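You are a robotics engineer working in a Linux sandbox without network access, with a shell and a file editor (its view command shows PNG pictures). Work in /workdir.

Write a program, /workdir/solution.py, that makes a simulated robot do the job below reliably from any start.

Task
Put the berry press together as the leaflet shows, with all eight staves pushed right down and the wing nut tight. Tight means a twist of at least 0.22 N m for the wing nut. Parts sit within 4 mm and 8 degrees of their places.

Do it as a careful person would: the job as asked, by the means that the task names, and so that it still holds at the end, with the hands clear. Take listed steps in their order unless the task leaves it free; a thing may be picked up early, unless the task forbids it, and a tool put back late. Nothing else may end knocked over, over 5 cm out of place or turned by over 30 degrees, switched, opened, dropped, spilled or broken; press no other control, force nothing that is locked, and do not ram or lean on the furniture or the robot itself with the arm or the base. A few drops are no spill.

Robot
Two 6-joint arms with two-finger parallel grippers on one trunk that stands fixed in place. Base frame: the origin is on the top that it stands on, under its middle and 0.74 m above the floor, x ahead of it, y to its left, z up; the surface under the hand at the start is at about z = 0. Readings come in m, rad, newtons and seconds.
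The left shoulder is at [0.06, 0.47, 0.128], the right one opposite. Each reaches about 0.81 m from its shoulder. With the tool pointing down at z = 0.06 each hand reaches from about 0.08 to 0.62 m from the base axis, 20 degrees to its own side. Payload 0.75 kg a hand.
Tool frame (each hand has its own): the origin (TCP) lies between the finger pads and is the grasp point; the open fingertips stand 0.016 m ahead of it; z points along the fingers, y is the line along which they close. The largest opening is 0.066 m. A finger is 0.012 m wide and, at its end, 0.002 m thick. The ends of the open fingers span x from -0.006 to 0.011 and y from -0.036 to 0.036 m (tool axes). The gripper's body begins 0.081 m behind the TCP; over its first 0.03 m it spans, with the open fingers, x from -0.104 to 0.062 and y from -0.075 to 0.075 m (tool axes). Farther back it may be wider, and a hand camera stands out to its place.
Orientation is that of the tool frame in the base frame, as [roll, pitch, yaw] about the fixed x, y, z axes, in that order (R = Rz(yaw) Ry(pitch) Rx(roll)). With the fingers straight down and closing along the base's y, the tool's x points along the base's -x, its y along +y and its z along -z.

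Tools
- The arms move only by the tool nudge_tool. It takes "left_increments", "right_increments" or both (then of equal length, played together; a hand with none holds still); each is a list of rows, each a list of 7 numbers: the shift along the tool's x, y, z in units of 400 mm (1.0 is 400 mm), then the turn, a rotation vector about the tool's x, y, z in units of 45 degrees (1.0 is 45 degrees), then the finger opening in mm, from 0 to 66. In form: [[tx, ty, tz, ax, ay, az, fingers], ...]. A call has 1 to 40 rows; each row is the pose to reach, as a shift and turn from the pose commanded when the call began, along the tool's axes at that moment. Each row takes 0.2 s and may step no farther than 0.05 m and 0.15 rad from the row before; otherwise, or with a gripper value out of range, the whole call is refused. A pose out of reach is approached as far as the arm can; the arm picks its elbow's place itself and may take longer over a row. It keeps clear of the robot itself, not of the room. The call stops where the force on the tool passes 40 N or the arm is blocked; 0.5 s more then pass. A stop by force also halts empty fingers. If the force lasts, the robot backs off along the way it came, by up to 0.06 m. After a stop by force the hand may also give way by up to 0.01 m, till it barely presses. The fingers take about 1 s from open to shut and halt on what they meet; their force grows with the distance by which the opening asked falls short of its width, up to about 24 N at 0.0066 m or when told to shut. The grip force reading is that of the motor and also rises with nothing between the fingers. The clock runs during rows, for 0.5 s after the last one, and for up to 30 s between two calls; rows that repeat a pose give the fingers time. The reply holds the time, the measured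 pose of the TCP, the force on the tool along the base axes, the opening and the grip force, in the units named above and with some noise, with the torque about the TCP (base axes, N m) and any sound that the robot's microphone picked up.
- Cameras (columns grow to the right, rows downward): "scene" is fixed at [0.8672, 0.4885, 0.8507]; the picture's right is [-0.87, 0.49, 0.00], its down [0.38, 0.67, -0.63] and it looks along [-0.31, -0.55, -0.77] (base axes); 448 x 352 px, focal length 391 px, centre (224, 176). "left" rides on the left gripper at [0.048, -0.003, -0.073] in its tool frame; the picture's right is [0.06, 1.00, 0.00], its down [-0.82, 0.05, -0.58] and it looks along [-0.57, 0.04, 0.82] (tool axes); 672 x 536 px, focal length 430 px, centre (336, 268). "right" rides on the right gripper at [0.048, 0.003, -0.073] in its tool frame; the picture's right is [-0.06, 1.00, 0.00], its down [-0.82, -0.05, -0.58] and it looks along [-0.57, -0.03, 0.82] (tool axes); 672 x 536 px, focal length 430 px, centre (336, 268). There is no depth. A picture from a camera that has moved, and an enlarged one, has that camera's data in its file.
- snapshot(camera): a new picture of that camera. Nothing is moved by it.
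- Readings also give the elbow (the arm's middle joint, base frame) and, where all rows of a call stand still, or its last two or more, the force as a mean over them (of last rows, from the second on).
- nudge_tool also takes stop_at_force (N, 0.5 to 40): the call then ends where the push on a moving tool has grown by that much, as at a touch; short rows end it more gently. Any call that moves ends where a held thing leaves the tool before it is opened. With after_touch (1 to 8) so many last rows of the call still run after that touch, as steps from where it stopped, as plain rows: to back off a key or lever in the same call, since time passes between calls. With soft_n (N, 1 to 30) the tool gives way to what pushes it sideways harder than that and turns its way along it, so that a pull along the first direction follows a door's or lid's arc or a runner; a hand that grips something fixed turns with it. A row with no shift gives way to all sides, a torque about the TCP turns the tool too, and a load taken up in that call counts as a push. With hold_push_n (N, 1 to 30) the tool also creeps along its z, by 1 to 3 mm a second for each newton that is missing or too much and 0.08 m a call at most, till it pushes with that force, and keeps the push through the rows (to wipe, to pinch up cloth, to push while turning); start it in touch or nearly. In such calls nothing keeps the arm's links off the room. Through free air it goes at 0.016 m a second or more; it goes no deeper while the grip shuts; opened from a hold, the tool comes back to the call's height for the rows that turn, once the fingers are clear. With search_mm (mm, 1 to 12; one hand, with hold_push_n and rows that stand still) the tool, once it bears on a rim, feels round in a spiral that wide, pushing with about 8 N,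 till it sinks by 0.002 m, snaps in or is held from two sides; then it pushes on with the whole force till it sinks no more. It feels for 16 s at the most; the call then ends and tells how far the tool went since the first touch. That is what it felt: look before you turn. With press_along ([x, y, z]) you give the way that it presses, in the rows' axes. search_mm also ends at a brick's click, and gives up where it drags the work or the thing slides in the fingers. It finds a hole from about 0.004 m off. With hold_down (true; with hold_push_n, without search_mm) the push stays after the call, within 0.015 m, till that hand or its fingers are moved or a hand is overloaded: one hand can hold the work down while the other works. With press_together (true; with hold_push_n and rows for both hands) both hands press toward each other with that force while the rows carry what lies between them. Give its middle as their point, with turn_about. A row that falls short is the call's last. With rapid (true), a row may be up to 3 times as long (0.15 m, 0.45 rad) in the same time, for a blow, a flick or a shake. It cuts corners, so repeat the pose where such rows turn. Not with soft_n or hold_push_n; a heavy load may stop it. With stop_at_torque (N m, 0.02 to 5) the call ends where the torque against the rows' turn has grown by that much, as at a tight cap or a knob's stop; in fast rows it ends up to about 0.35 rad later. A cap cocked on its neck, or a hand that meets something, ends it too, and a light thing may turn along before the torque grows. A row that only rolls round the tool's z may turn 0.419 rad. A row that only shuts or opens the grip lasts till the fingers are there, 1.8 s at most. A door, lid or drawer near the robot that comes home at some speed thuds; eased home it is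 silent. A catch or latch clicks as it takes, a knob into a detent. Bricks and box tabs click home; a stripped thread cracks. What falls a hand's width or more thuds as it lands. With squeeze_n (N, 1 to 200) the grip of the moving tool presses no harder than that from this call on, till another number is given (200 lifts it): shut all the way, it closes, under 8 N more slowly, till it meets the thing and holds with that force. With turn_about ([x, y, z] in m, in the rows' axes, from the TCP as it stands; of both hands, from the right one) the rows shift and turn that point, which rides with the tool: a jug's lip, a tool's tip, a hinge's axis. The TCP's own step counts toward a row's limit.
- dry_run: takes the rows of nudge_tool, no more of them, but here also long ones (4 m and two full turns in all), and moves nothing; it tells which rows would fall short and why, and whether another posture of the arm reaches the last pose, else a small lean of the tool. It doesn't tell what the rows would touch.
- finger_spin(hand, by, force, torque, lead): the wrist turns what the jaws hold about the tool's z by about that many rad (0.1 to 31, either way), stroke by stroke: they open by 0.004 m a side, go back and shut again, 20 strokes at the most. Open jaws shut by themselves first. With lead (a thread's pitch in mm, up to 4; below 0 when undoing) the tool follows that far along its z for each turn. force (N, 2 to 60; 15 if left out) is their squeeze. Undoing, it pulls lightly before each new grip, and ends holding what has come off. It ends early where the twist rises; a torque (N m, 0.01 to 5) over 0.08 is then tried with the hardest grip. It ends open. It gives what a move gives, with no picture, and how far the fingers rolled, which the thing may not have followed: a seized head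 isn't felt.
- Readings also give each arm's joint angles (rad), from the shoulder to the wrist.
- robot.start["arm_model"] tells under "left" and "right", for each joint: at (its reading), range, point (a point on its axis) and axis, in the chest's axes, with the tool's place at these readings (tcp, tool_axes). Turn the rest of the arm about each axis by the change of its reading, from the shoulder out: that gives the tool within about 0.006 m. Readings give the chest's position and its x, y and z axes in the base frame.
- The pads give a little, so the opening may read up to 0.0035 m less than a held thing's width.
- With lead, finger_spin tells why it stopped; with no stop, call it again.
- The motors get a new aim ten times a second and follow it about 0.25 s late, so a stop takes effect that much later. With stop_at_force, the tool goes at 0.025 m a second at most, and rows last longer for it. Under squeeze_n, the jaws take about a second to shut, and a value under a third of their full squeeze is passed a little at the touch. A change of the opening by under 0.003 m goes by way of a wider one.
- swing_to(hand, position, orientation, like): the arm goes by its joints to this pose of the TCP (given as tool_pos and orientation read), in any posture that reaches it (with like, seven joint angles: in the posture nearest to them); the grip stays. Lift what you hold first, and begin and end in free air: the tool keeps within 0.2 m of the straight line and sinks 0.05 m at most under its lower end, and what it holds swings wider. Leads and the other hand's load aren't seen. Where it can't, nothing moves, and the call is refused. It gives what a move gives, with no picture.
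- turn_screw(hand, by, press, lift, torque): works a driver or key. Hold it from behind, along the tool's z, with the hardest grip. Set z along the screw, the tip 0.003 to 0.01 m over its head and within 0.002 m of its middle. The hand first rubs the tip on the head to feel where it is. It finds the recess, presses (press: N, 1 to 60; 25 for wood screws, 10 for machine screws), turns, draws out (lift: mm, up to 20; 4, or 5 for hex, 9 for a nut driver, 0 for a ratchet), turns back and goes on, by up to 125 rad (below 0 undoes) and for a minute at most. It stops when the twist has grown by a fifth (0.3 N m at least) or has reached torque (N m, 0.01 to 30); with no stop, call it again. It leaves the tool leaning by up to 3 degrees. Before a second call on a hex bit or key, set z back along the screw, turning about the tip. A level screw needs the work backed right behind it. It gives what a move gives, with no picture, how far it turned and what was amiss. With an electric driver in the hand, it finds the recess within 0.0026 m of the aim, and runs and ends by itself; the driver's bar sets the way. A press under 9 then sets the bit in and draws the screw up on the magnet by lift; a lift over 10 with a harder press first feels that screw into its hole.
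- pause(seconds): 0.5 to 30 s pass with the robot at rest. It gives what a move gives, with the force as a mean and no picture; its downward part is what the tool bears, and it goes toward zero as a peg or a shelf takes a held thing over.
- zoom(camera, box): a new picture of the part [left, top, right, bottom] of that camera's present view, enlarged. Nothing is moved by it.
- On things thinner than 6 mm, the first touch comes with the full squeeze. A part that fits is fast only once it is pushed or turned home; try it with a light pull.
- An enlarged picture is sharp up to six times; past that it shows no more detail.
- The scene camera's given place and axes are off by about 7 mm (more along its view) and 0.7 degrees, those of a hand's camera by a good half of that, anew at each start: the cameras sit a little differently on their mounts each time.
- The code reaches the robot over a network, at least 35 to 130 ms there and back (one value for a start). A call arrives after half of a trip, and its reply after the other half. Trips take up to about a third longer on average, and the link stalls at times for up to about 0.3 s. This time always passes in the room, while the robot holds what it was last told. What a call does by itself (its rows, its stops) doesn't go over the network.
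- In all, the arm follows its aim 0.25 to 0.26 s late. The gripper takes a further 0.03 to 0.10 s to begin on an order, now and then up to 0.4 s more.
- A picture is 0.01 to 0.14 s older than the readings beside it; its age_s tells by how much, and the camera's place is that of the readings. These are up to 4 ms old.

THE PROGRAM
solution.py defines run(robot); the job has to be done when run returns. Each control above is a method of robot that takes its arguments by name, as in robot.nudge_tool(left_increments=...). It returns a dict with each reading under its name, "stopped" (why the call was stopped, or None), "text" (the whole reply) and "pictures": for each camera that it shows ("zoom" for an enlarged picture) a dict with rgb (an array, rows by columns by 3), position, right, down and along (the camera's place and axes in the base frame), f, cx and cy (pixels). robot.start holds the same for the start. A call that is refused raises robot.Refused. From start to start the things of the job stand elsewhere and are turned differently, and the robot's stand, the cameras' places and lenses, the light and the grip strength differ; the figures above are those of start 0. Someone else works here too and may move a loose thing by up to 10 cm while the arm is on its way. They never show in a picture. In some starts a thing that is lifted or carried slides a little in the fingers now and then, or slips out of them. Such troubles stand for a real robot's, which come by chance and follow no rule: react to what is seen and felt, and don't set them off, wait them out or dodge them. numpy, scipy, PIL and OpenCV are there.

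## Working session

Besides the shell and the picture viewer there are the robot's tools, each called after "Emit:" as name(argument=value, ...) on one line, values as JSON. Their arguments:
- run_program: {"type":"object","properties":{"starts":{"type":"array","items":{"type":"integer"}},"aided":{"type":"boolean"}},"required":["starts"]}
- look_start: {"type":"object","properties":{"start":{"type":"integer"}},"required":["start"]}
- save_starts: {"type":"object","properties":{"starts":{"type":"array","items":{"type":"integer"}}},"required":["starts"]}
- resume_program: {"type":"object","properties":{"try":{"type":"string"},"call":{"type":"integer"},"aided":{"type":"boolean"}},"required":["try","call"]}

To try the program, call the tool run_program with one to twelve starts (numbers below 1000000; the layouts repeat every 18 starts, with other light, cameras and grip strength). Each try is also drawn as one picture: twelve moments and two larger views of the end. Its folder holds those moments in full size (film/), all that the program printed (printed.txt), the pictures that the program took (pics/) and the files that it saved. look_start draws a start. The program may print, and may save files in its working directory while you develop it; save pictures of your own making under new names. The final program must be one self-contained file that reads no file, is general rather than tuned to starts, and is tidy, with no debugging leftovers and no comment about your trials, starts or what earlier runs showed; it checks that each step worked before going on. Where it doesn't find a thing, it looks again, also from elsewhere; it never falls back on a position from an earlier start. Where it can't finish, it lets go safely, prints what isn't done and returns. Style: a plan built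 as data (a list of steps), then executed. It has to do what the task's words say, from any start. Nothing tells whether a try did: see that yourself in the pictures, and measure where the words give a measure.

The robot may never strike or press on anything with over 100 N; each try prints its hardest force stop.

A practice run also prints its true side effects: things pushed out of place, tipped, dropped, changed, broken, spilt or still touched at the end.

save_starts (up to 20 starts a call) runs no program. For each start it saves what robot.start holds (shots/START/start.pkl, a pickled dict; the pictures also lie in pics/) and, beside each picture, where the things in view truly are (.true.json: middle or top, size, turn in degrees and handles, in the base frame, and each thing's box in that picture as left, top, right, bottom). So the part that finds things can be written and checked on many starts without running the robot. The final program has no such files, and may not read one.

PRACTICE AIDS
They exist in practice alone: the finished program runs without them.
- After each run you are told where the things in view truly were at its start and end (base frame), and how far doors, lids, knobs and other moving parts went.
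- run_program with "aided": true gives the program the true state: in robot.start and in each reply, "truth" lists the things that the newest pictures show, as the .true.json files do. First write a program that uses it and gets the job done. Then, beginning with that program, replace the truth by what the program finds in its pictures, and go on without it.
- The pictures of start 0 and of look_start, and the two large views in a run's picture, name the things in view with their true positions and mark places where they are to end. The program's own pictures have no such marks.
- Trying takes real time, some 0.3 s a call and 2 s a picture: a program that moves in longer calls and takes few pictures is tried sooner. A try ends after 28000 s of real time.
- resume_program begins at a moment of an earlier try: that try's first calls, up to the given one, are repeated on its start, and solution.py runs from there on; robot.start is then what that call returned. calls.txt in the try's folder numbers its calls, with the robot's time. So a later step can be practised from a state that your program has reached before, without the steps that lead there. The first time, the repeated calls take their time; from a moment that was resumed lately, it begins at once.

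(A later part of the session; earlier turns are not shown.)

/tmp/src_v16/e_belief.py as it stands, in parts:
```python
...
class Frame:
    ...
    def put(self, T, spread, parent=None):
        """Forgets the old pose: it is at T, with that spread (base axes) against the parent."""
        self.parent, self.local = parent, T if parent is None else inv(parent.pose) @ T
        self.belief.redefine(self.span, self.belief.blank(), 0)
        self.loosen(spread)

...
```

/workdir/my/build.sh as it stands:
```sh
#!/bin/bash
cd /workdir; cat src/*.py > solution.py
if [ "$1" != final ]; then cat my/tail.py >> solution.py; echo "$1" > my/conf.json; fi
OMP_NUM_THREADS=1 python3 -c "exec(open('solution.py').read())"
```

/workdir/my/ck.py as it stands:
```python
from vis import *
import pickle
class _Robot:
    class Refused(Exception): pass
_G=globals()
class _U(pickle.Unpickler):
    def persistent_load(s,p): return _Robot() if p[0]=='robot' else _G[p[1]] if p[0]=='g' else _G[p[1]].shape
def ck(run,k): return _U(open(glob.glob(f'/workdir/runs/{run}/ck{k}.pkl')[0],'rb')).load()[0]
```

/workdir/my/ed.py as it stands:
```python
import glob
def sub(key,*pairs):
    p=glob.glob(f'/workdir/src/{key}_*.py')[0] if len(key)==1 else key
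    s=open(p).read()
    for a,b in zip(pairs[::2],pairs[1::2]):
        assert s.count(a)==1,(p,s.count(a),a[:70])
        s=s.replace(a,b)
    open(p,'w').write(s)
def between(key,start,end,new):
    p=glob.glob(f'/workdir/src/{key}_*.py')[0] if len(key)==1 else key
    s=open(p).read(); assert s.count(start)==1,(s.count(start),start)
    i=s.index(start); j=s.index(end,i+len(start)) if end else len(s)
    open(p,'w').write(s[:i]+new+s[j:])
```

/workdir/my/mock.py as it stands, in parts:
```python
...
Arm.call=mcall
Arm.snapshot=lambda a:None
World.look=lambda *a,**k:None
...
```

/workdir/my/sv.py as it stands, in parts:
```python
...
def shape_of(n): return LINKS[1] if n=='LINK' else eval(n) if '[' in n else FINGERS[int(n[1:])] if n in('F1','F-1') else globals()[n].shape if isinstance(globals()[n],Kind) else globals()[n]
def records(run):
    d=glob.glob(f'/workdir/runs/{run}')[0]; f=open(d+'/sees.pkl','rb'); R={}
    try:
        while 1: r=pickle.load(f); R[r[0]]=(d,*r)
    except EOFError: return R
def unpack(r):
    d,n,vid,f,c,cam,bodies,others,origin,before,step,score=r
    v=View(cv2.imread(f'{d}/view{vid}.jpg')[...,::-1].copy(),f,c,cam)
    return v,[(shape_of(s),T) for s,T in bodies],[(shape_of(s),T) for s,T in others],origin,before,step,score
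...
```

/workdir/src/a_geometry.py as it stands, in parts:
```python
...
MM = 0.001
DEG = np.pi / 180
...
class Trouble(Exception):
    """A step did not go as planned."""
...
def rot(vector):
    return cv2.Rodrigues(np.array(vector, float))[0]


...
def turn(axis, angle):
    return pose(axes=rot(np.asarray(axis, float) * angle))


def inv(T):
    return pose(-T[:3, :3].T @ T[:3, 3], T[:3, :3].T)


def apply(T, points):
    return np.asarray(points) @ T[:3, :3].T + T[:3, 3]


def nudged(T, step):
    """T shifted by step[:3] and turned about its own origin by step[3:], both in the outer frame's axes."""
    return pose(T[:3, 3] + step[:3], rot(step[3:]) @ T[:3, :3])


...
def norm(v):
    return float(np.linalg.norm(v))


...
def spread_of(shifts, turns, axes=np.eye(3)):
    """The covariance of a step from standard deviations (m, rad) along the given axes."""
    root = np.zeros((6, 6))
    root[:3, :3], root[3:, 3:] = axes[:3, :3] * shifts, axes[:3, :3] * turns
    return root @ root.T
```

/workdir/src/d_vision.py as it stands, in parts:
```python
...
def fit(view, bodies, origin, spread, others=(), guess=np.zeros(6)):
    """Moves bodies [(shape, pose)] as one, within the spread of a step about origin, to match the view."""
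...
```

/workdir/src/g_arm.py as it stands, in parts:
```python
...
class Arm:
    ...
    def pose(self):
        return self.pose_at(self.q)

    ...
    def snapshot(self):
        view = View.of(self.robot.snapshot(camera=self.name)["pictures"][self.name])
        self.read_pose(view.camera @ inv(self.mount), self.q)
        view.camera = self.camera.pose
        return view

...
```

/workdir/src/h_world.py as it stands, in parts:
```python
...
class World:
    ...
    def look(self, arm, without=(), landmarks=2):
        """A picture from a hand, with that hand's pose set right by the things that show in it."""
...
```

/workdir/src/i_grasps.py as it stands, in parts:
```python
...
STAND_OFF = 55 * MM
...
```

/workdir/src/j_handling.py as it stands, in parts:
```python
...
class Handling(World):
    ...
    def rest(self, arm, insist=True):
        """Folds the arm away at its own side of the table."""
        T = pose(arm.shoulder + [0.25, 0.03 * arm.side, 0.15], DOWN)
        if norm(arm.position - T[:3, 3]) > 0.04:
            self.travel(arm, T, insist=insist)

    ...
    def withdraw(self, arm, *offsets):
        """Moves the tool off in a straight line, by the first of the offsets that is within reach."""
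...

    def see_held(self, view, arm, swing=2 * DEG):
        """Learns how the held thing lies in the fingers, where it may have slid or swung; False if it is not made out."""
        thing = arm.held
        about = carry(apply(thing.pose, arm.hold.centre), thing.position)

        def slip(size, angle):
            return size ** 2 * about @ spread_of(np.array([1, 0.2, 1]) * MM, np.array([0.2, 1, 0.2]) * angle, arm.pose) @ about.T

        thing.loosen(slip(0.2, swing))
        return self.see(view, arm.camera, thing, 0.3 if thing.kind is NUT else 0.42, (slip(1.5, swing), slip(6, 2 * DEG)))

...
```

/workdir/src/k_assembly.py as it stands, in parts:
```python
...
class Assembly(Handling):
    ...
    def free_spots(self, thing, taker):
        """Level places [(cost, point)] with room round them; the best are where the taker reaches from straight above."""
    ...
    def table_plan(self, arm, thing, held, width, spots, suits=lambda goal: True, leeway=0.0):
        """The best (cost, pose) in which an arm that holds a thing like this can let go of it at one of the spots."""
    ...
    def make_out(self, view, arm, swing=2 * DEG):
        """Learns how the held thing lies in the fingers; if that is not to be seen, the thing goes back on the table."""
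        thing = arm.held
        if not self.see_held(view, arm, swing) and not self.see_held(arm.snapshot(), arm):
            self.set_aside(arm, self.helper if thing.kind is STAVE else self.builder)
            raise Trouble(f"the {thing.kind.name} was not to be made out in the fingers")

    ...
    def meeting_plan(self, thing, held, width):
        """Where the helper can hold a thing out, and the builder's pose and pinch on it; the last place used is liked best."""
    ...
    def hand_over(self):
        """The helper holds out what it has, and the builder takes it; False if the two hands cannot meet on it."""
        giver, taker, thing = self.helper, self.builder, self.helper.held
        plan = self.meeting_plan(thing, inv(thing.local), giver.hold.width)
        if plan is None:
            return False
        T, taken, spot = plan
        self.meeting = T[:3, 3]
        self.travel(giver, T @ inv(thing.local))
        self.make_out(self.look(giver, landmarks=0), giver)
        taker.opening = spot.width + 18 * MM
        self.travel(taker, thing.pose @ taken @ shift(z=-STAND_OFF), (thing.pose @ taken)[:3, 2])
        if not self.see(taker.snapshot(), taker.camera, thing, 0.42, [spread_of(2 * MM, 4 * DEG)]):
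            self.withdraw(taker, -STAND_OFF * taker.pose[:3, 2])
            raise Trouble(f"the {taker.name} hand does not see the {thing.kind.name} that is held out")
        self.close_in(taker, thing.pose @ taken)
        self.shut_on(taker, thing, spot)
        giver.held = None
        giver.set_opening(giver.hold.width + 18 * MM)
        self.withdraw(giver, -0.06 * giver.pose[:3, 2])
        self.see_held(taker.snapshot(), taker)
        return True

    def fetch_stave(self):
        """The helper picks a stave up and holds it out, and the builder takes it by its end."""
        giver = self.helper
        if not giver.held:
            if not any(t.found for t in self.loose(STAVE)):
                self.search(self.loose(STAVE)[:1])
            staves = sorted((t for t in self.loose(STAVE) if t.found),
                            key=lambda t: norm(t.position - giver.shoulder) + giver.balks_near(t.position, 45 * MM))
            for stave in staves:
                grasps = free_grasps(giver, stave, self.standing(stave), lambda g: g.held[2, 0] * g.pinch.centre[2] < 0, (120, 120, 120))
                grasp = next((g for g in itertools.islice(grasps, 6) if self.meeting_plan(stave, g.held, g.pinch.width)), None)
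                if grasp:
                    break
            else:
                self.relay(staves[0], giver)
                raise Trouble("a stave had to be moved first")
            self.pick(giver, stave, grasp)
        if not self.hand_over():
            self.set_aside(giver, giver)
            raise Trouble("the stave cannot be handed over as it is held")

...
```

```bash
cd /workdir/my; cat > t38.py <<'E'
from sv import *
import re
def held_records(run):
    R=records(run); d=glob.glob(f'/workdir/runs/{run}')[0]; seen={}
    for n,r in R.items():
        bodies,others=r[6],r[7]
        if len(bodies)!=1 or bodies[0][0] in('PAN','BOARD'): continue
        T=bodies[0][1]; F=[(s,X) for s,X in others if s in('F1','F-1')]
        for (s1,A),(s2,B) in zip(F[::2],F[1::2]):
            tool=pose((A[:3,3]+B[:3,3])/2,A); w=norm(A[:3,3]-B[:3,3])
            sh=shape_of(bodies[0][0]); P=apply(inv(tool)@T,sh.skin)
            near=P[(np.abs(P[:,0])<.007)&(P[:,2]>0.004)&(P[:,2]<.016)&(np.abs(P[:,1])<w/2+.004)]
            if len(near)>1 and np.ptp(near[:,1])>w-.005 and norm(r[5][:3,3]-tool[:3,3])<.11:
                k=(r[2],bodies[0][0])
                if k not in seen or r[-1]>seen[k][0][-1]: seen[k]=(r,tool)
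    return list(seen.values())
if __name__=='__main__':
  for run in sys.argv[1:]:
    out=[]
    for r,tool in held_records(run):
        v,b,o,origin,before,step,score=unpack(r); name=r[6][0][0]
        if score>=.75: out.append((name,score,None)); continue
        c=apply(tool,[0,0,.009]); best=(0,)
        for a in (-45,-30,-15,15,30,45):
            T2=pose(c,rot(tool[:3,1]*a*DEG))@pose(-c)@b[0][1]
            m=fit(v,[(b[0][0],T2)],c,spread_of(np.array([3,1,3])*MM,np.array([1.5,6,1.5])*DEG,tool),o)
            best=max(best,(m.score*(m.count>=30),a+m.step[3:]@tool[:3,1]/DEG,m.count))
        out.append((name,score,best))
        if best[0]>score+.06: print(run,r[1],name,'%.2f -> %.2f at %.0f n%d'%(score,*best),flush=True)
    print(run,len(out),'held views, low:',sum(o[2] is not None for o in out),{k:np.percentile([o[1] for o in out if o[0]==k],[10,50]).round(2).tolist() for k in dict.fromkeys(o[0] for o in out)})
E
OMP_NUM_THREADS=1 timeout 570 python3 t38.py 025_start36 025_start84 025_start39 025_start40 025_start41 025_start43 025_start45 025_start67 024_start64 024_start60 024_start37 024_start38
```

```text
025_start36 24 held views, low: 12 {'CAGE': [0.74, 0.74], 'STAVE': [0.65, 0.89], 'TUBE': [0.68, 0.68], 'PLATE': [0.82, 0.82], 'BLOCK': [0.8, 0.82], 'COLLAR': [0.74, 0.77], 'NUT': [0.47, 0.57]}
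025_start84 27 held views, low: 13 {'CAGE': [0.68, 0.69], 'BLOCK': [0.78, 0.82], 'STAVE': [0.64, 0.78], 'TUBE': [0.71, 0.71], 'PLATE': [0.79, 0.79], 'COLLAR': [0.84, 0.84], 'NUT': [0.4, 0.46]}
025_start39 29 held views, low: 15 {'CAGE': [0.73, 0.77], 'STAVE': [0.59, 0.71], 'TUBE': [0.62, 0.62], 'PLATE': [0.77, 0.77], 'BLOCK': [0.81, 0.83], 'COLLAR': [0.77, 0.82], 'NUT': [0.34, 0.53]}
025_start40 30 held views, low: 15 {'CAGE': [0.76, 0.78], 'STAVE': [0.66, 0.74], 'TUBE': [0.6, 0.63], 'PLATE': [0.78, 0.78], 'BLOCK': [0.79, 0.81], 'COLLAR': [0.77, 0.77], 'NUT': [0.55, 0.55]}
025_start41 307 BLOCK 0.68 -> 0.80 at 0 n190
025_start41 29 held views, low: 18 {'CAGE': [0.68, 0.72], 'BLOCK': [0.68, 0.71], 'STAVE': [0.59, 0.79], 'TUBE': [0.64, 0.64], 'PLATE': [0.72, 0.72], 'COLLAR': [0.76, 0.82], 'NUT': [0.42, 0.56]}
025_start43 28 held views, low: 15 {'CAGE': [0.68, 0.71], 'BLOCK': [0.76, 0.78], 'STAVE': [0.61, 0.76], 'TUBE': [0.72, 0.72], 'PLATE': [0.77, 0.77], 'COLLAR': [0.74, 0.76], 'NUT': [0.49, 0.54]}
025_start45 28 held views, low: 11 {'CAGE': [0.77, 0.77], 'STAVE': [0.67, 0.76], 'TUBE': [0.74, 0.75], 'PLATE': [0.81, 0.81], 'BLOCK': [0.65, 0.83], 'COLLAR': [0.88, 0.88], 'NUT': [0.44, 0.46]}
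025_start67 219 STAVE 0.64 -> 0.92 at -33 n121
025_start67 230 STAVE 0.63 -> 0.90 at -35 n120
025_start67 241 STAVE 0.63 -> 0.89 at -36 n124
025_start67 251 STAVE 0.63 -> 0.89 at -35 n120
025_start67 263 STAVE 0.63 -> 0.88 at -36 n123
025_start67 274 STAVE 0.63 -> 0.88 at -36 n122
025_start67 285 STAVE 0.64 -> 0.87 at -37 n121
025_start67 296 STAVE 0.64 -> 0.89 at -38 n130
025_start67 307 STAVE 0.65 -> 0.84 at -28 n116
025_start67 24 held views, low: 14 {'CAGE': [0.73, 0.75], 'BLOCK': [0.79, 0.79], 'STAVE': [0.63, 0.7]}
024_start64 30 held views, low: 18 {'CAGE': [0.68, 0.69], 'STAVE': [0.59, 0.65], 'TUBE': [0.68, 0.68], 'PLATE': [0.8, 0.8], 'BLOCK': [0.77, 0.79], 'COLLAR': [0.86, 0.86], 'NUT': [0.51, 0.55]}
024_start60 30 held views, low: 9 {'CAGE': [0.74, 0.75], 'PLATE': [0.77, 0.78], 'STAVE': [0.72, 0.78], 'TUBE': [0.74, 0.74], 'BLOCK': [0.71, 0.81], 'COLLAR': [0.85, 0.85], 'NUT': [0.51, 0.52]}
024_start37 30 held views, low: 12 {'CAGE': [0.74, 0.75], 'COLLAR': [0.79, 0.81], 'STAVE': [0.62, 0.78], 'TUBE': [0.62, 0.62], 'PLATE': [0.81, 0.81], 'BLOCK': [0.76, 0.83], 'NUT': [0.51, 0.59]}
024_start38 31 held views, low: 12 {'CAGE': [0.75, 0.76], 'BLOCK': [0.83, 0.86], 'TUBE': [0.71, 0.73], 'STAVE': [0.66, 0.78], 'PLATE': [0.83, 0.83], 'COLLAR': [0.83, 0.84], 'NUT': [0.45, 0.54]}
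```

```bash
cd /workdir/my; sed -n '/^class Frame/,$p' ../src/e_belief.py; grep -n "def nudged" -A6 ../src/a_geometry.py; grep -n "def carry" -A8 ../src/a_geometry.py; grep -n "def spread_of" -A8 ../src/*.py; grep -n "class Fit" -B1 -A10 ../src/d_vision.py
```

```text
class Frame:
    """A pose that is known roughly, in the base frame or riding on a parent."""

    def __init__(self, belief, parent, local, spread):
        self.belief, self.parent, self.local = belief, parent, local
        self.span = belief.add(self, spread)

    def correct(self, change):
        self.local = nudged(self.local, change)

    @property
    def pose(self):
        return self.local if self.parent is None else self.parent.pose @ self.local

    @property
    def position(self):
        return self.pose[:3, 3]

    def parent_axes(self):
        return np.eye(6) if self.parent is None else np.kron(np.eye(2), self.parent.pose[:3, :3])

    def rates_on(self, parent):
        """How a point here would move with the belief's errors if it rode on parent."""
        return self.belief.blank() if parent is None else carry(parent.pose[:3, 3], self.position) @ parent.rates()

    def rates(self):
        rates = self.rates_on(self.parent)
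        rates[:, self.span] += self.parent_axes()
        return rates

    def put(self, T, spread, parent=None):
        """Forgets the old pose: it is at T, with that spread (base axes) against the parent."""
        self.parent, self.local = parent, T if parent is None else inv(parent.pose) @ T
        self.belief.redefine(self.span, self.belief.blank(), 0)
        self.loosen(spread)

    def attach(self, parent):
        T, rates = self.pose, self.rates() - self.rates_on(parent)
        self.parent, self.local = parent, T if parent is None else inv(parent.pose) @ T
        self.belief.redefine(self.span, self.parent_axes().T @ rates, 0)

    def loosen(self, spread):
        self.belief.spread[self.span, self.span] += self.parent_axes().T @ spread @ self.parent_axes()


class Thing(Frame):
    def __init__(self, belief, kind):
        super().__init__(belief, None, np.eye(4), np.zeros((6, 6)))
        self.kind, self.shape = kind, kind.shape
        self.seen = self.found = self.fitted = False
        self.left_at = []

    @property
    def body(self):
        return self.shape, self.pose
65:def nudged(T, step):
66-    """T shifted by step[:3] and turned about its own origin by step[3:], both in the outer frame's axes."""
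67-    return pose(T[:3, 3] + step[:3], rot(step[3:]) @ T[:3, :3])
68-
69-
70-def step_between(A, B):
71-    """The step with nudged(A, step) == B."""
96:def carry(origin, new_origin):
97-    """Turns a small step about one point into the same step about another."""
98-    matrix = np.eye(6)
99-    matrix[:3, 3:] = skew(origin - new_origin)
100-    return matrix
101-
102-
103-def wrap(angle, period=2 * np.pi):
104-    return (angle + period / 2) % period - period / 2
../src/a_geometry.py:120:def spread_of(shifts, turns, axes=np.eye(3)):
../src/a_geometry.py-121-    """The covariance of a step from standard deviations (m, rad) along the given axes."""
../src/a_geometry.py-122-    root = np.zeros((6, 6))
../src/a_geometry.py-123-    root[:3, :3], root[3:, 3:] = axes[:3, :3] * shifts, axes[:3, :3] * turns
../src/a_geometry.py-124-    return root @ root.T
190-@dataclass
191:class Fit:
192-    step: np.ndarray          # what the bodies have to move by
193-    spread: np.ndarray        # the covariance of that step
194-    score: float = 0.0        # how well their edges then lie on the picture's, from 0 to 1
195-    count: int = 0            # how many edge points are in view
196-    before: np.ndarray = None  # the covariance within which it was sought
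197-
198-
199-def score_of(normals, strengths, gaps):
200-    """The share of edge points that lie on edges of the picture, with the worst direction counting half."""
201-    hits = strengths * np.exp(-0.5 * (gaps / 1.2) ** 2)
```

```bash
cd /workdir/my; python3 - <<'E'
from ed import *
sub('j','''    def see_held(self, view, arm, swing=2 * DEG):
        """Learns how the held thing lies in the fingers, where it may have slid or swung; False if it is not made out."""
        thing = arm.held
''','''    def check_swing(self, view, arm):
        """Looks whether the held thing has swung far round between the pads; if it has, the plans for it are void."""
        thing, tool, others = arm.held, arm.pose, self.bodies([arm.held])
        pivot, view.camera = pose(apply(thing.pose, arm.hold.centre)), arm.camera.pose
        spread = spread_of(np.array([3, 1, 3]) * MM, np.array([1.5, 6, 1.5]) * DEG, tool)

        def match(angle):
            swung = turn(tool[:3, 1], angle) @ inv(pivot) @ thing.pose
            found = fit(view, [(thing.shape, pivot @ swung)], pivot[:3, 3], spread, others)
            return found.score * (found.count >= 30), nudged(pivot, found.step) @ swung

        still = match(0)[0]
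        if still < 0.75:
            score, T = max(map(match, np.array([-45, -30, -15, 15, 30, 45]) * DEG), key=lambda m: m[0])
            if score > max(still + 0.12, 0.6):
                thing.put(T, spread / 4, arm)
                raise Trouble(f"the {thing.kind.name} has swung round in the fingers")

    def see_held(self, view, arm, swing=2 * DEG):
        """Learns how the held thing lies in the fingers, where it may have slid or swung; False if it is not made out."""
        self.check_swing(view, arm)
        thing = arm.held
''')
sub('k','''        self.make_out(self.look(giver, landmarks=0), giver)
''','''        if not self.see_held(self.look(giver, landmarks=0), giver) and not self.see_held(giver.snapshot(), giver):
            return False
''','''            self.withdraw(taker, -STAND_OFF * taker.pose[:3, 2])
            raise Trouble(f"the {taker.name} hand does not see the {thing.kind.name} that is held out")
''','''            self.withdraw(taker, -STAND_OFF * taker.pose[:3, 2])
            self.rest(taker)
            return False
''','''False if the two hands cannot meet on it."""''','''False if the hands cannot meet on it or see it."""''',
'''the stave cannot be handed over as it is held''','''the stave could not be handed over as it was held''')
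E
cat > t39.py <<'E'
from sv import *
from ck import ck
R=records('025_start67')
job=ck('025_start67','9x'); arm=job.helper
v,b,o,origin,before,step,score=unpack(R[307])
print(arm.held.local[:3].round(3))
try: job.check_swing(v,arm)
except Trouble as e: print(e)
print(arm.held.local[:3].round(3))
print(job.meeting_plan(arm.held,inv(arm.held.local),arm.hold.width) is not None)
p=job.table_plan(arm,arm.held,inv(arm.held.local),arm.hold.width,job.free_spots(arm.held,arm)); print(p)
E
cd ..; my/build.sh '{}'; cd my; OMP_NUM_THREADS=1 python3 t39.py; grep -c 'OK$' mc2.txt; grep -v 'OK$' mc2.txt
```

```text
[[-0.089 -0.062  0.994  0.023]
 [ 0.04   0.997  0.065  0.002]
 [-0.995  0.045 -0.086  0.015]]
the stave has swung round in the fingers
[[ 0.413 -0.019  0.91   0.018]
 [ 0.039  0.999  0.003 -0.   ]
 [-0.91   0.034  0.414  0.031]]
True
(np.float64(0.8666224137033967), array([[ 0.    ,  0.2588, -0.9659,  0.4493],
       [-0.    ,  0.9659,  0.2588,  0.2541],
       [ 1.    ,  0.    ,  0.    ,  0.0225],
       [ 0.    ,  0.    ,  0.    ,  1.    ]]))
27
```

```bash
cd /workdir; sed -i 's/^Arm.snapshot=lambda a:None/Arm.snapshot=lambda a:None\nHandling.check_swing=lambda *a:None/' my/mock.py; df -h /workdir | tail -1; du -sh runs
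```

```text
/dev/vda        252G  6.1G   76G   8% /
4.5G	runs
```

Emit:
run_program(starts=[47,50,51,52,53,55,56,57,58,59,61,62])

```text
start 47: the program ran to its end; ended at 1452 s after 575 calls; force stops 0; side effects: none; picture: runs/026_start47/film.png
truly, at the start (base frame, m): press pan middle [0.508, 0.034, 0.1], turned -178.0 degrees; stave cage middle [0.591, -0.428, 0.041], turned 18.0 degrees; oak stave middle [0.575, 0.155, 0.02], turned -1.0 degrees; oak stave middle [0.575, 0.217, 0.02], turned -1.0 degrees; oak stave middle [0.575, 0.279, 0.02], turned -1.0 degrees; oak stave middle [0.575, 0.341, 0.02], turned -1.0 degrees; oak stave middle [0.455, 0.155, 0.02], turned -1.0 degrees; oak stave middle [0.455, 0.217, 0.02], turned -1.0 degrees; oak stave middle [0.455, 0.279, 0.02], turned -1.0 degrees; oak stave middle [0.455, 0.341, 0.02], turned -1.0 degrees; drain tube middle [0.463, -0.425, 0.025], turned 130.0 degrees; pressing plate middle [0.724, -0.2, 0.031], turned -32.0 degrees; pressing block middle [0.366, -0.298, 0.008], turned 82.0 degrees; pressing block middle [0.522, -0.131, 0.022], turned -117.0 degrees; thrust collar middle [0.753, 0.282, 0.005], turned 145.0 degrees; wing nut middle [0.67, 0.245, 0.028], turned 90.0 degrees
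truly, at the end (base frame, m): press pan middle [0.475, -0.245, 0.1], turned 179.0 degrees; stave cage middle [0.475, -0.256, 0.074], turned 0.0 degrees; oak stave middle [0.51, -0.291, 0.084], turned -45.0 degrees; oak stave middle [0.474, -0.306, 0.084], turned -90.0 degrees; oak stave middle [0.438, -0.292, 0.084], turned -135.0 degrees; oak stave middle [0.424, -0.256, 0.084], turned -180.0 degrees; oak stave middle [0.438, -0.22, 0.084], turned -45.0 degrees; oak stave middle [0.475, -0.205, 0.084], turned -90.0 degrees; oak stave middle [0.51, -0.22, 0.084], turned -136.0 degrees; oak stave middle [0.525, -0.256, 0.084], turned -180.0 degrees; drain tube middle [0.475, -0.256, 0.069], turned 143.0 degrees; pressing plate middle [0.474, -0.255, 0.111], turned 84.0 degrees; pressing block middle [0.475, -0.256, 0.136], turned 0.0 degrees; pressing block middle [0.474, -0.255, 0.152], turned -90.0 degrees; thrust collar middle [0.474, -0.256, 0.165], turned 86.0 degrees; wing nut middle [0.474, -0.256, 0.184], turned 166.0 degrees
fit the thrust collar: the thrust collar lies otherwise than it seemed
calls 575 sim 1452 s real 3343 s cpu 405 s

start 50: the program ran to its end; ended at 1235 s after 480 calls; force stops 0; side effects: none; picture: runs/026_start50/film.png
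truly, at the start (base frame, m): press pan middle [0.545, 0.054, 0.1], turned -88.0 degrees; stave cage middle [0.449, -0.166, 0.044], turned 89.0 degrees; oak stave middle [0.533, 0.193, 0.02], turned -178.0 degrees; oak stave middle [0.534, 0.255, 0.02], turned -178.0 degrees; oak stave middle [0.534, 0.317, 0.02], turned -178.0 degrees; oak stave middle [0.535, 0.379, 0.02], turned -178.0 degrees; oak stave middle [0.413, 0.194, 0.02], turned -178.0 degrees; oak stave middle [0.414, 0.256, 0.02], turned -178.0 degrees; oak stave middle [0.414, 0.318, 0.02], turned -178.0 degrees; oak stave middle [0.415, 0.38, 0.02], turned -178.0 degrees; drain tube middle [0.365, -0.039, 0.039], turned -176.0 degrees; pressing plate middle [0.376, -0.387, 0.027], turned 28.0 degrees; pressing block middle [0.562, -0.207, 0.022], turned 111.0 degrees; pressing block middle [0.643, -0.232, 0.022], turned -98.0 degrees; thrust collar middle [0.678, 0.041, 0.019], turned -41.0 degrees; wing nut middle [0.607, 0.279, 0.028], turned -102.0 degrees
truly, at the end (base frame, m): press pan middle [0.453, -0.23, 0.1], turned -95.0 degrees; stave cage middle [0.464, -0.231, 0.074], turned 84.0 degrees; oak stave middle [0.502, -0.199, 0.084], turned -141.0 degrees; oak stave middle [0.514, -0.236, 0.084], turned -5.0 degrees; oak stave middle [0.495, -0.27, 0.084], turned 129.0 degrees; oak stave middle [0.459, -0.281, 0.084], turned -96.0 degrees; oak stave middle [0.425, -0.263, 0.084], turned -141.0 degrees; oak stave middle [0.413, -0.226, 0.084], turned 174.0 degrees; oak stave middle [0.431, -0.192, 0.084], turned 129.0 degrees; oak stave middle [0.469, -0.18, 0.084], turned -96.0 degrees; drain tube middle [0.465, -0.23, 0.069], turned 164.0 degrees; pressing plate middle [0.464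, -0.23, 0.111], turned 113.0 degrees; pressing block middle [0.464, -0.231, 0.136], turned 85.0 degrees; pressing block middle [0.464, -0.23, 0.152], turned 174.0 degrees; thrust collar middle [0.464, -0.231, 0.165], turned -93.0 degrees; wing nut middle [0.465, -0.231, 0.184], turned -10.0 degrees
calls 480 sim 1235 s real 2963 s cpu 322 s

start 51: the program ran to its end; ended at 1301 s after 523 calls; force stops 0; side effects: none; picture: runs/026_start51/film.png
truly, at the start (base frame, m): press pan middle [0.554, -0.052, 0.1], turned -60.0 degrees; stave cage middle [0.447, -0.26, 0.044], turned 90.0 degrees; oak stave middle [0.527, 0.1, 0.02], turned 179.0 degrees; oak stave middle [0.526, 0.162, 0.02], turned 179.0 degrees; oak stave middle [0.526, 0.224, 0.02], turned 179.0 degrees; oak stave middle [0.526, 0.286, 0.02], turned 179.0 degrees; oak stave middle [0.407, 0.1, 0.02], turned 179.0 degrees; oak stave middle [0.406, 0.162, 0.02], turned 179.0 degrees; oak stave middle [0.406, 0.224, 0.02], turned 179.0 degrees; oak stave middle [0.406, 0.286, 0.02], turned 179.0 degrees; drain tube middle [0.633, -0.33, 0.039], turned 165.0 degrees; pressing plate middle [0.618, -0.42, 0.031], turned -126.0 degrees; pressing block middle [0.587, -0.295, 0.022], turned 90.0 degrees; pressing block middle [0.677, -0.235, 0.022], turned -19.0 degrees; thrust collar middle [0.67, 0.116, 0.019], turned 167.0 degrees; wing nut middle [0.621, 0.19, 0.028], turned 90.0 degrees
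truly, at the end (base frame, m): press pan middle [0.438, -0.239, 0.1], turned -61.0 degrees; stave cage middle [0.449, -0.233, 0.074], turned -60.0 degrees; oak stave middle [0.436, -0.281, 0.084], turned -105.0 degrees; oak stave middle [0.405, -0.258, 0.084], turned -150.0 degrees; oak stave middle [0.399, -0.22, 0.084], turned 165.0 degrees; oak stave middle [0.462, -0.184, 0.084], turned -105.0 degrees; oak stave middle [0.423, -0.189, 0.084], turned 120.0 degrees; oak stave middle [0.492, -0.208, 0.084], turned -150.0 degrees; oak stave middle [0.497, -0.246, 0.084], turned 165.0 degrees; oak stave middle [0.474, -0.277, 0.084], turned 120.0 degrees; pressing plate middle [0.449, -0.232, 0.111], turned -98.0 degrees; pressing block middle [0.449, -0.233, 0.136], turned 119.0 degrees; pressing block middle [0.449, -0.233, 0.152], turned 30.0 degrees; thrust collar middle [0.447, -0.233, 0.165], turned 119.0 degrees; wing nut middle [0.448, -0.233, 0.184], turned 173.0 degrees
fit stave 4: the fingers missed the stave, shutting to 0 mm
calls 523 sim 1301 s real 3095 s cpu 328 s

start 52: the program ran to its end; ended at 1246 s after 497 calls; force stops 0; side effects: none; picture: runs/026_start52/film.png
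truly, at the start (base frame, m): press pan middle [0.596, -0.038, 0.1], turned -87.0 degrees; stave cage middle [0.55, -0.489, 0.04], turned -25.0 degrees; oak stave middle [0.525, 0.105, 0.02], turned -179.0 degrees; oak stave middle [0.525, 0.167, 0.02], turned -179.0 degrees; oak stave middle [0.525, 0.229, 0.02], turned -179.0 degrees; oak stave middle [0.525, 0.291, 0.02], turned -179.0 degrees; oak stave middle [0.405, 0.105, 0.02], turned -179.0 degrees; oak stave middle [0.405, 0.167, 0.02], turned -179.0 degrees; oak stave middle [0.405, 0.229, 0.02], turned -179.0 degrees; oak stave middle [0.405, 0.291, 0.02], turned -179.0 degrees; drain tube middle [0.321, -0.318, 0.013], turned 92.0 degrees; pressing plate middle [0.385, -0.477, 0.027], turned -11.0 degrees; pressing block middle [0.639, -0.329, 0.022], turned -25.0 degrees; pressing block middle [0.417, -0.176, 0.022], turned -97.0 degrees; thrust collar middle [0.57, 0.358, 0.019], turned 115.0 degrees; wing nut middle [0.654, 0.197, 0.028], turned 113.0 degrees
truly, at the end (base frame, m): press pan middle [0.464, -0.329, 0.1], turned -88.0 degrees; stave cage middle [0.476, -0.329, 0.074], turned 93.0 degrees; oak stave middle [0.442, -0.366, 0.084], turned -132.0 degrees; oak stave middle [0.425, -0.331, 0.084], turned -177.0 degrees; oak stave middle [0.438, -0.295, 0.084], turned 138.0 degrees; oak stave middle [0.509, -0.291, 0.084], turned -132.0 degrees; oak stave middle [0.473, -0.278, 0.084], turned 93.0 degrees; oak stave middle [0.526, -0.326, 0.084], turned -177.0 degrees; oak stave middle [0.513, -0.362, 0.084], turned 138.0 degrees; oak stave middle [0.478, -0.379, 0.084], turned 93.0 degrees; pressing plate middle [0.476, -0.328, 0.111], turned 64.0 degrees; pressing block middle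 [0.475, -0.328, 0.152], turned 2.0 degrees; pressing block middle [0.476, -0.329, 0.136], turned -88.0 degrees; thrust collar middle [0.475, -0.328, 0.165], turned -50.0 degrees; wing nut middle [0.475, -0.329, 0.184], turned 159.0 degrees
fit stave 2: the stave is not where it was
calls 497 sim 1246 s real 3008 s cpu 352 s

start 53: the program ran to its end; ended at 551 s after 244 calls; force stops 0; side effects: none; picture: runs/026_start53/film.png
truly, at the start (base frame, m): press pan middle [0.636, 0.026, 0.1], turned -2.0 degrees; stave cage middle [0.475, -0.143, 0.044], turned -93.0 degrees; oak stave middle [0.525, 0.155, 0.02], turned -177.0 degrees; oak stave middle [0.525, 0.217, 0.02], turned -177.0 degrees; oak stave middle [0.525, 0.279, 0.02], turned -177.0 degrees; oak stave middle [0.525, 0.341, 0.02], turned -177.0 degrees; oak stave middle [0.405, 0.155, 0.02], turned -177.0 degrees; oak stave middle [0.405, 0.217, 0.02], turned -177.0 degrees; oak stave middle [0.405, 0.279, 0.02], turned -177.0 degrees; oak stave middle [0.405, 0.341, 0.02], turned -177.0 degrees; drain tube middle [0.443, -0.432, 0.025], turned 142.0 degrees; pressing plate middle [0.593, -0.346, 0.031], turned 66.0 degrees; pressing block middle [0.334, -0.288, 0.008], turned 87.0 degrees; pressing block middle [0.644, -0.119, 0.022], turned 59.0 degrees; thrust collar middle [0.459, -0.002, 0.019], turned 63.0 degrees; wing nut middle [0.62, 0.245, 0.028], turned 90.0 degrees
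truly, at the end (base frame, m): press pan middle [0.421, -0.214, 0.1], turned -3.0 degrees; stave cage middle [0.422, -0.203, 0.074], turned 177.0 degrees; oak stave middle [0.525, 0.155, 0.02], turned 18.0 degrees; oak stave middle [0.525, 0.217, 0.02], turned 18.0 degrees; oak stave middle [0.525, 0.279, 0.02], turned 18.0 degrees; oak stave middle [0.525, 0.341, 0.02], turned 18.0 degrees; oak stave middle [0.405, 0.155, 0.02], turned 18.0 degrees; oak stave middle [0.405, 0.216, 0.02], turned 80.0 degrees; oak stave middle [0.473, -0.205, 0.084], turned 177.0 degrees; oak stave middle [0.401, 0.209, 0.031], turned 86.0 degrees; drain tube middle [0.443, -0.432, 0.025], turned 142.0 degrees; pressing plate middle [0.593, -0.346, 0.031], turned 66.0 degrees; pressing block middle [0.385, -0.521, 0.008], turned 45.0 degrees; pressing block middle [0.644, -0.119, 0.022], turned 59.0 degrees; thrust collar middle [0.459, -0.002, 0.019], turned 63.0 degrees; wing nut middle [0.62, 0.245, 0.028], turned 90.0 degrees
fit stave 1: the stave slipped out of the fingers
fit stave 2: the stave is not where it was
fit stave 2: the stave is not where it was
fit stave 2: the stave is not where it was
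fit stave 2: the stave is not where it was
fit stave 2: the stave is not where it was
fit stave 2: the stave is not where it was
fit stave 2: the stave is not where it was
fit stave 2: the stave is not where it was
GAVE UP at fit stave 2
calls 244 sim 547 s real 1717 s cpu 294 s

start 55: the program ran to its end; ended at 1279 s after 504 calls; force stops 0; side effects: none; picture: runs/026_start55/film.png
truly, at the start (base frame, m): press pan middle [0.496, 0.0, 0.1], turned 90.0 degrees; stave cage middle [0.457, -0.168, 0.044], turned 168.0 degrees; oak stave middle [0.525, 0.155, 0.02], turned 1.0 degrees; oak stave middle [0.525, 0.217, 0.02], turned 1.0 degrees; oak stave middle [0.525, 0.279, 0.02], turned 1.0 degrees; oak stave middle [0.525, 0.341, 0.02], turned 1.0 degrees; oak stave middle [0.405, 0.155, 0.02], turned 1.0 degrees; oak stave middle [0.405, 0.217, 0.02], turned 1.0 degrees; oak stave middle [0.405, 0.279, 0.02], turned 1.0 degrees; oak stave middle [0.405, 0.341, 0.02], turned 1.0 degrees; drain tube middle [0.335, -0.385, 0.025], turned -49.0 degrees; pressing plate middle [0.563, -0.425, 0.027], turned 90.0 degrees; pressing block middle [0.407, -0.419, 0.02], turned 117.0 degrees; pressing block middle [0.708, -0.156, 0.015], turned -94.0 degrees; thrust collar middle [0.672, -0.047, 0.019], turned 148.0 degrees; wing nut middle [0.62, 0.245, 0.028], turned 90.0 degrees
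truly, at the end (base frame, m): press pan middle [0.465, -0.209, 0.1], turned 124.0 degrees; stave cage middle [0.455, -0.214, 0.074], turned 124.0 degrees; oak stave middle [0.465, -0.164, 0.084], turned -101.0 degrees; oak stave middle [0.497, -0.186, 0.084], turned -146.0 degrees; oak stave middle [0.505, -0.224, 0.084], turned 169.0 degrees; oak stave middle [0.484, -0.257, 0.084], turned 124.0 degrees; oak stave middle [0.446, -0.264, 0.084], turned -101.0 degrees; oak stave middle [0.413, -0.243, 0.084], turned -146.0 degrees; oak stave middle [0.406, -0.205, 0.084], turned 169.0 degrees; oak stave middle [0.427, -0.173, 0.084], turned 124.0 degrees; pressing plate middle [0.457, -0.215, 0.111], turned -176.0 degrees; pressing block middle [0.456, -0.214, 0.136], turned 124.0 degrees; pressing block middle [0.456, -0.214, 0.152], turned -146.0 degrees; thrust collar middle [0.455, -0.215, 0.165], turned -150.0 degrees; wing nut middle [0.456, -0.215, 0.184], turned 171.0 degrees
fit stave 2: the fingers missed the stave, shutting to 0 mm
calls 504 sim 1279 s real 2935 s cpu 322 s

start 56: the program ran to its end; ended at 1457 s after 563 calls; force stops 0; side effects: none; picture: runs/026_start56/film.png
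truly, at the start (base frame, m): press pan middle [0.495, 0.058, 0.1], turned 92.0 degrees; stave cage middle [0.485, -0.154, 0.044], turned -87.0 degrees; oak stave middle [0.519, 0.213, 0.02], turned 5.0 degrees; oak stave middle [0.517, 0.275, 0.02], turned 5.0 degrees; oak stave middle [0.515, 0.337, 0.02], turned 5.0 degrees; oak stave middle [0.514, 0.399, 0.02], turned 5.0 degrees; oak stave middle [0.399, 0.21, 0.02], turned 5.0 degrees; oak stave middle [0.397, 0.272, 0.02], turned 5.0 degrees; oak stave middle [0.395, 0.334, 0.02], turned 5.0 degrees; oak stave middle [0.394, 0.396, 0.02], turned 5.0 degrees; drain tube middle [0.373, -0.291, 0.039], turned -140.0 degrees; pressing plate middle [0.559, -0.379, 0.025], turned 163.0 degrees; pressing block middle [0.422, -0.364, 0.019], turned 44.0 degrees; pressing block middle [0.657, -0.008, 0.022], turned -152.0 degrees; thrust collar middle [0.516, 0.473, 0.016], turned -20.0 degrees; wing nut middle [0.611, 0.306, 0.028], turned 92.0 degrees
truly, at the end (base frame, m): press pan middle [0.453, -0.207, 0.1], turned 93.0 degrees; stave cage middle [0.441, -0.208, 0.074], turned -86.0 degrees; oak stave middle [0.474, -0.169, 0.084], turned -132.0 degrees; oak stave middle [0.491, -0.204, 0.084], turned -177.0 degrees; oak stave middle [0.478, -0.24, 0.084], turned 139.0 degrees; oak stave middle [0.444, -0.258, 0.084], turned 94.0 degrees; oak stave middle [0.407, -0.245, 0.084], turned -131.0 degrees; oak stave middle [0.39, -0.211, 0.084], turned -176.0 degrees; oak stave middle [0.402, -0.174, 0.084], turned 138.0 degrees; oak stave middle [0.437, -0.157, 0.084], turned 93.0 degrees; pressing plate middle [0.441, -0.207, 0.111], turned 166.0 degrees; pressing block middle [0.44, -0.207, 0.136],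 turned 93.0 degrees; pressing block middle [0.441, -0.207, 0.152], turned -177.0 degrees; thrust collar middle [0.44, -0.208, 0.165], turned 168.0 degrees; wing nut middle [0.441, -0.208, 0.184], turned 170.0 degrees
fit stave 2: the stave slipped out of the fingers
fit stave 2: the stave is not where it was
fit stave 7: the stave slipped out of the fingers
calls 563 sim 1457 s real 3391 s cpu 402 s

start 57: the program ran to its end; ended at 1323 s after 538 calls; force stops 0; side effects: none; picture: runs/026_start57/film.png
truly, at the start (base frame, m): press pan middle [0.489, -0.051, 0.1], turned 92.0 degrees; stave cage middle [0.479, -0.31, 0.044], turned 92.0 degrees; oak stave middle [0.513, 0.104, 0.02], turned 6.0 degrees; oak stave middle [0.512, 0.166, 0.02], turned 6.0 degrees; oak stave middle [0.51, 0.228, 0.02], turned 6.0 degrees; oak stave middle [0.509, 0.29, 0.02], turned 6.0 degrees; oak stave middle [0.393, 0.101, 0.02], turned 6.0 degrees; oak stave middle [0.392, 0.163, 0.02], turned 6.0 degrees; oak stave middle [0.39, 0.225, 0.02], turned 6.0 degrees; oak stave middle [0.389, 0.287, 0.02], turned 6.0 degrees; drain tube middle [0.605, -0.437, 0.039], turned -178.0 degrees; pressing plate middle [0.413, -0.491, 0.025], turned -35.0 degrees; pressing block middle [0.609, -0.277, 0.022], turned 8.0 degrees; pressing block middle [0.534, -0.48, 0.015], turned 4.0 degrees; thrust collar middle [0.631, 0.273, 0.019], turned -23.0 degrees; wing nut middle [0.606, 0.197, 0.028], turned 92.0 degrees
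truly, at the end (base frame, m): press pan middle [0.465, -0.203, 0.1], turned 120.0 degrees; stave cage middle [0.454, -0.208, 0.074], turned -60.0 degrees; oak stave middle [0.441, -0.256, 0.084], turned -105.0 degrees; oak stave middle [0.41, -0.233, 0.084], turned -150.0 degrees; oak stave middle [0.405, -0.194, 0.084], turned 165.0 degrees; oak stave middle [0.467, -0.158, 0.084], turned -105.0 degrees; oak stave middle [0.429, -0.164, 0.084], turned 120.0 degrees; oak stave middle [0.498, -0.182, 0.084], turned -150.0 degrees; oak stave middle [0.503, -0.221, 0.084], turned -15.0 degrees; oak stave middle [0.479, -0.251, 0.084], turned 120.0 degrees; pressing plate middle [0.455, -0.208, 0.111], turned 46.0 degrees; pressing block middle [0.454, -0.208, 0.152], turned 30.0 degrees; pressing block middle [0.455, -0.208, 0.136], turned 120.0 degrees; thrust collar middle [0.455, -0.208, 0.165], turned -64.0 degrees; wing nut middle [0.455, -0.209, 0.184], turned 173.0 degrees
bring the pan within reach: the right arm was stopped: stopped in row 8 (right hand): the held thing left the tool; the commanded pose is now the measured one
bring the pan within reach: the pan is not where it was
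calls 538 sim 1323 s real 3204 s cpu 367 s

start 58: the program ran to its end; ended at 1283 s after 502 calls; force stops 0; side effects: none; picture: runs/026_start58/film.png
truly, at the start (base frame, m): press pan middle [0.496, -0.05, 0.1], turned 90.0 degrees; stave cage middle [0.445, -0.255, 0.044], turned 90.0 degrees; oak stave middle [0.525, 0.105, 0.02], turned 2.0 degrees; oak stave middle [0.525, 0.167, 0.02], turned 2.0 degrees; oak stave middle [0.525, 0.229, 0.02], turned 2.0 degrees; oak stave middle [0.525, 0.291, 0.02], turned 2.0 degrees; oak stave middle [0.405, 0.105, 0.02], turned 2.0 degrees; oak stave middle [0.405, 0.167, 0.02], turned 2.0 degrees; oak stave middle [0.405, 0.229, 0.02], turned 2.0 degrees; oak stave middle [0.405, 0.291, 0.02], turned 2.0 degrees; drain tube middle [0.307, -0.369, 0.013], turned 90.0 degrees; pressing plate middle [0.553, -0.428, 0.031], turned -35.0 degrees; pressing block middle [0.645, -0.286, 0.022], turned 64.0 degrees; pressing block middle [0.675, 0.059, 0.022], turned -50.0 degrees; thrust collar middle [0.359, -0.073, 0.019], turned -56.0 degrees; wing nut middle [0.62, 0.195, 0.028], turned 90.0 degrees
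truly, at the end (base frame, m): press pan middle [0.477, -0.215, 0.1], turned 118.0 degrees; stave cage middle [0.466, -0.22, 0.074], turned -63.0 degrees; oak stave middle [0.45, -0.268, 0.084], turned -107.0 degrees; oak stave middle [0.421, -0.243, 0.084], turned -153.0 degrees; oak stave middle [0.418, -0.205, 0.084], turned 162.0 degrees; oak stave middle [0.481, -0.172, 0.084], turned -107.0 degrees; oak stave middle [0.443, -0.175, 0.084], turned -63.0 degrees; oak stave middle [0.511, -0.196, 0.084], turned -152.0 degrees; oak stave middle [0.515, -0.235, 0.084], turned 162.0 degrees; oak stave middle [0.49, -0.265, 0.084], turned -63.0 degrees; drain tube middle [0.466, -0.221, 0.069], turned -47.0 degrees; pressing plate middle [0.467, -0.22, 0.111], turned -6.0 degrees; pressing block middle [0.466, -0.22, 0.136], turned 118.0 degrees; pressing block middle [0.466, -0.22, 0.152], turned -153.0 degrees; thrust collar middle [0.466, -0.22, 0.165], turned -75.0 degrees; wing nut middle [0.466, -0.221, 0.184], turned 168.0 degrees
calls 502 sim 1282 s real 3068 s cpu 326 s

start 59: the program ran to its end; ended at 1469 s after 618 calls; force stops 0; side effects: none; picture: runs/026_start59/film.png
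truly, at the start (base frame, m): press pan middle [0.449, 0.093, 0.1], turned 3.0 degrees; stave cage middle [0.472, -0.091, 0.044], turned -179.0 degrees; oak stave middle [0.52, 0.218, 0.02], turned -3.0 degrees; oak stave middle [0.519, 0.28, 0.02], turned -3.0 degrees; oak stave middle [0.518, 0.342, 0.02], turned -3.0 degrees; oak stave middle [0.517, 0.404, 0.02], turned -3.0 degrees; oak stave middle [0.4, 0.216, 0.02], turned -3.0 degrees; oak stave middle [0.399, 0.278, 0.02], turned -3.0 degrees; oak stave middle [0.398, 0.34, 0.02], turned -3.0 degrees; oak stave middle [0.397, 0.402, 0.02], turned -3.0 degrees; drain tube middle [0.633, -0.049, 0.039], turned -72.0 degrees; pressing plate middle [0.59, -0.255, 0.031], turned -119.0 degrees; pressing block middle [0.468, -0.381, 0.015], turned -141.0 degrees; pressing block middle [0.414, -0.208, 0.022], turned 5.0 degrees; thrust collar middle [0.622, 0.029, 0.019], turned 130.0 degrees; wing nut middle [0.614, 0.309, 0.028], turned 91.0 degrees
truly, at the end (base frame, m): press pan middle [0.428, -0.233, 0.1], turned 6.0 degrees; stave cage middle [0.426, -0.221, 0.074], turned -174.0 degrees; oak stave middle [0.465, -0.253, 0.084], turned 141.0 degrees; oak stave middle [0.432, -0.271, 0.084], turned 96.0 degrees; oak stave middle [0.395, -0.26, 0.084], turned -129.0 degrees; oak stave middle [0.376, -0.227, 0.084], turned -174.0 degrees; oak stave middle [0.388, -0.189, 0.084], turned 142.0 degrees; oak stave middle [0.422, -0.171, 0.084], turned -84.0 degrees; oak stave middle [0.458, -0.182, 0.084], turned -129.0 degrees; oak stave middle [0.477, -0.216, 0.084], turned -174.0 degrees; drain tube middle [0.427, -0.221, 0.069], turned -159.0 degrees; pressing plate middle [0.426, -0.221, 0.111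], turned -114.0 degrees; pressing block middle [0.426, -0.22, 0.152], turned -84.0 degrees; pressing block middle [0.427, -0.22, 0.136], turned 6.0 degrees; thrust collar middle [0.426, -0.221, 0.165], turned 91.0 degrees; wing nut middle [0.427, -0.221, 0.184], turned -6.0 degrees
fit stave 1: the fingers missed the stave, shutting to 0 mm
fit stave 1: the fingers missed the stave, shutting to 0 mm
fit stave 1: the fingers missed the stave, shutting to 0 mm
fit stave 5: the stave slipped out of the fingers
calls 618 sim 1469 s real 3423 s cpu 419 s

start 61: the program ran to its end; ended at 1309 s after 523 calls; force stops 0; side effects: none; picture: runs/026_start61/film.png
truly, at the start (base frame, m): press pan middle [0.519, 0.066, 0.1], turned 169.0 degrees; stave cage middle [0.438, -0.19, 0.044], turned 178.0 degrees; oak stave middle [0.518, 0.214, 0.02], turned 148.0 degrees; oak stave middle [0.519, 0.276, 0.02], turned 148.0 degrees; oak stave middle [0.519, 0.338, 0.02], turned 148.0 degrees; oak stave middle [0.52, 0.4, 0.02], turned 148.0 degrees; oak stave middle [0.398, 0.215, 0.02], turned 148.0 degrees; oak stave middle [0.399, 0.277, 0.02], turned 148.0 degrees; oak stave middle [0.399, 0.339, 0.02], turned 148.0 degrees; oak stave middle [0.4, 0.401, 0.02], turned 148.0 degrees; drain tube middle [0.308, -0.189, 0.025], turned -1.0 degrees; pressing plate middle [0.508, -0.379, 0.025], turned 105.0 degrees; pressing block middle [0.635, -0.245, 0.022], turned 125.0 degrees; pressing block middle [0.574, -0.164, 0.022], turned 169.0 degrees; thrust collar middle [0.655, -0.001, 0.019], turned 43.0 degrees; wing nut middle [0.614, 0.303, 0.028], turned 89.0 degrees
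truly, at the end (base frame, m): press pan middle [0.411, -0.207, 0.1], turned 171.0 degrees; stave cage middle [0.409, -0.218, 0.074], turned 170.0 degrees; oak stave middle [0.438, -0.259, 0.084], turned 125.0 degrees; oak stave middle [0.4, -0.267, 0.084], turned -100.0 degrees; oak stave middle [0.359, -0.209, 0.084], turned 170.0 degrees; oak stave middle [0.38, -0.177, 0.084], turned 125.0 degrees; oak stave middle [0.418, -0.168, 0.084], turned -100.0 degrees; oak stave middle [0.45, -0.189, 0.084], turned -145.0 degrees; oak stave middle [0.459, -0.227, 0.084], turned 170.0 degrees; drain tube middle [0.408, -0.218, 0.069], turned -11.0 degrees; pressing plate middle [0.408, -0.218, 0.111], turned 35.0 degrees; pressing block middle [0.41, -0.218, 0.152], turned -100.0 degrees; pressing block middle [0.408, -0.217, 0.136], turned 169.0 degrees; thrust collar middle [0.408, -0.218, 0.165], turned 28.0 degrees; wing nut middle [0.409, -0.219, 0.184], turned 172.0 degrees; berry press leaflet middle [0.189, 0.111, 0.133], turned 89.0 degrees
bring the pan within reach: the cage is not where it was
tighten the wing nut: the right fingers did not get to their place
calls 523 sim 1309 s real 3128 s cpu 358 s

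start 62: the program ran to its end; ended at 1264 s after 504 calls; force stops 0; side effects: none; picture: runs/026_start62/film.png
truly, at the start (base frame, m): press pan middle [0.475, 0.075, 0.1], turned -73.0 degrees; stave cage middle [0.439, -0.154, 0.044], turned 90.0 degrees; oak stave middle [0.52, 0.206, 0.02], turned -7.0 degrees; oak stave middle [0.52, 0.268, 0.02], turned -7.0 degrees; oak stave middle [0.52, 0.33, 0.02], turned -7.0 degrees; oak stave middle [0.521, 0.392, 0.02], turned -7.0 degrees; oak stave middle [0.4, 0.206, 0.02], turned -7.0 degrees; oak stave middle [0.4, 0.268, 0.02], turned -7.0 degrees; oak stave middle [0.4, 0.33, 0.02], turned -7.0 degrees; oak stave middle [0.401, 0.392, 0.02], turned -7.0 degrees; drain tube middle [0.473, -0.379, 0.025], turned 1.0 degrees; pressing plate middle [0.37, -0.354, 0.031], turned 17.0 degrees; pressing block middle [0.584, -0.343, 0.022], turned 154.0 degrees; pressing block middle [0.651, -0.036, 0.022], turned -166.0 degrees; thrust collar middle [0.598, 0.448, 0.019], turned -70.0 degrees; wing nut middle [0.615, 0.296, 0.028], turned 90.0 degrees
truly, at the end (base frame, m): press pan middle [0.447, -0.229, 0.1], turned -59.0 degrees; stave cage middle [0.458, -0.222, 0.074], turned 122.0 degrees; oak stave middle [0.47, -0.173, 0.084], turned -103.0 degrees; oak stave middle [0.501, -0.195, 0.084], turned 32.0 degrees; oak stave middle [0.507, -0.234, 0.084], turned 167.0 degrees; oak stave middle [0.484, -0.265, 0.084], turned 122.0 degrees; oak stave middle [0.446, -0.272, 0.084], turned -103.0 degrees; oak stave middle [0.414, -0.249, 0.084], turned -148.0 degrees; oak stave middle [0.408, -0.211, 0.084], turned 167.0 degrees; oak stave middle [0.431, -0.18, 0.084],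 turned 122.0 degrees; pressing plate middle [0.457, -0.223, 0.111], turned 32.0 degrees; pressing block middle [0.457, -0.222, 0.136], turned 121.0 degrees; pressing block middle [0.456, -0.222, 0.152], turned -149.0 degrees; thrust collar middle [0.457, -0.222, 0.165], turned -130.0 degrees; wing nut middle [0.457, -0.223, 0.184], turned 169.0 degrees
fit stave 1: the stave is not where it was
calls 504 sim 1264 s real 3003 s cpu 337 s
```

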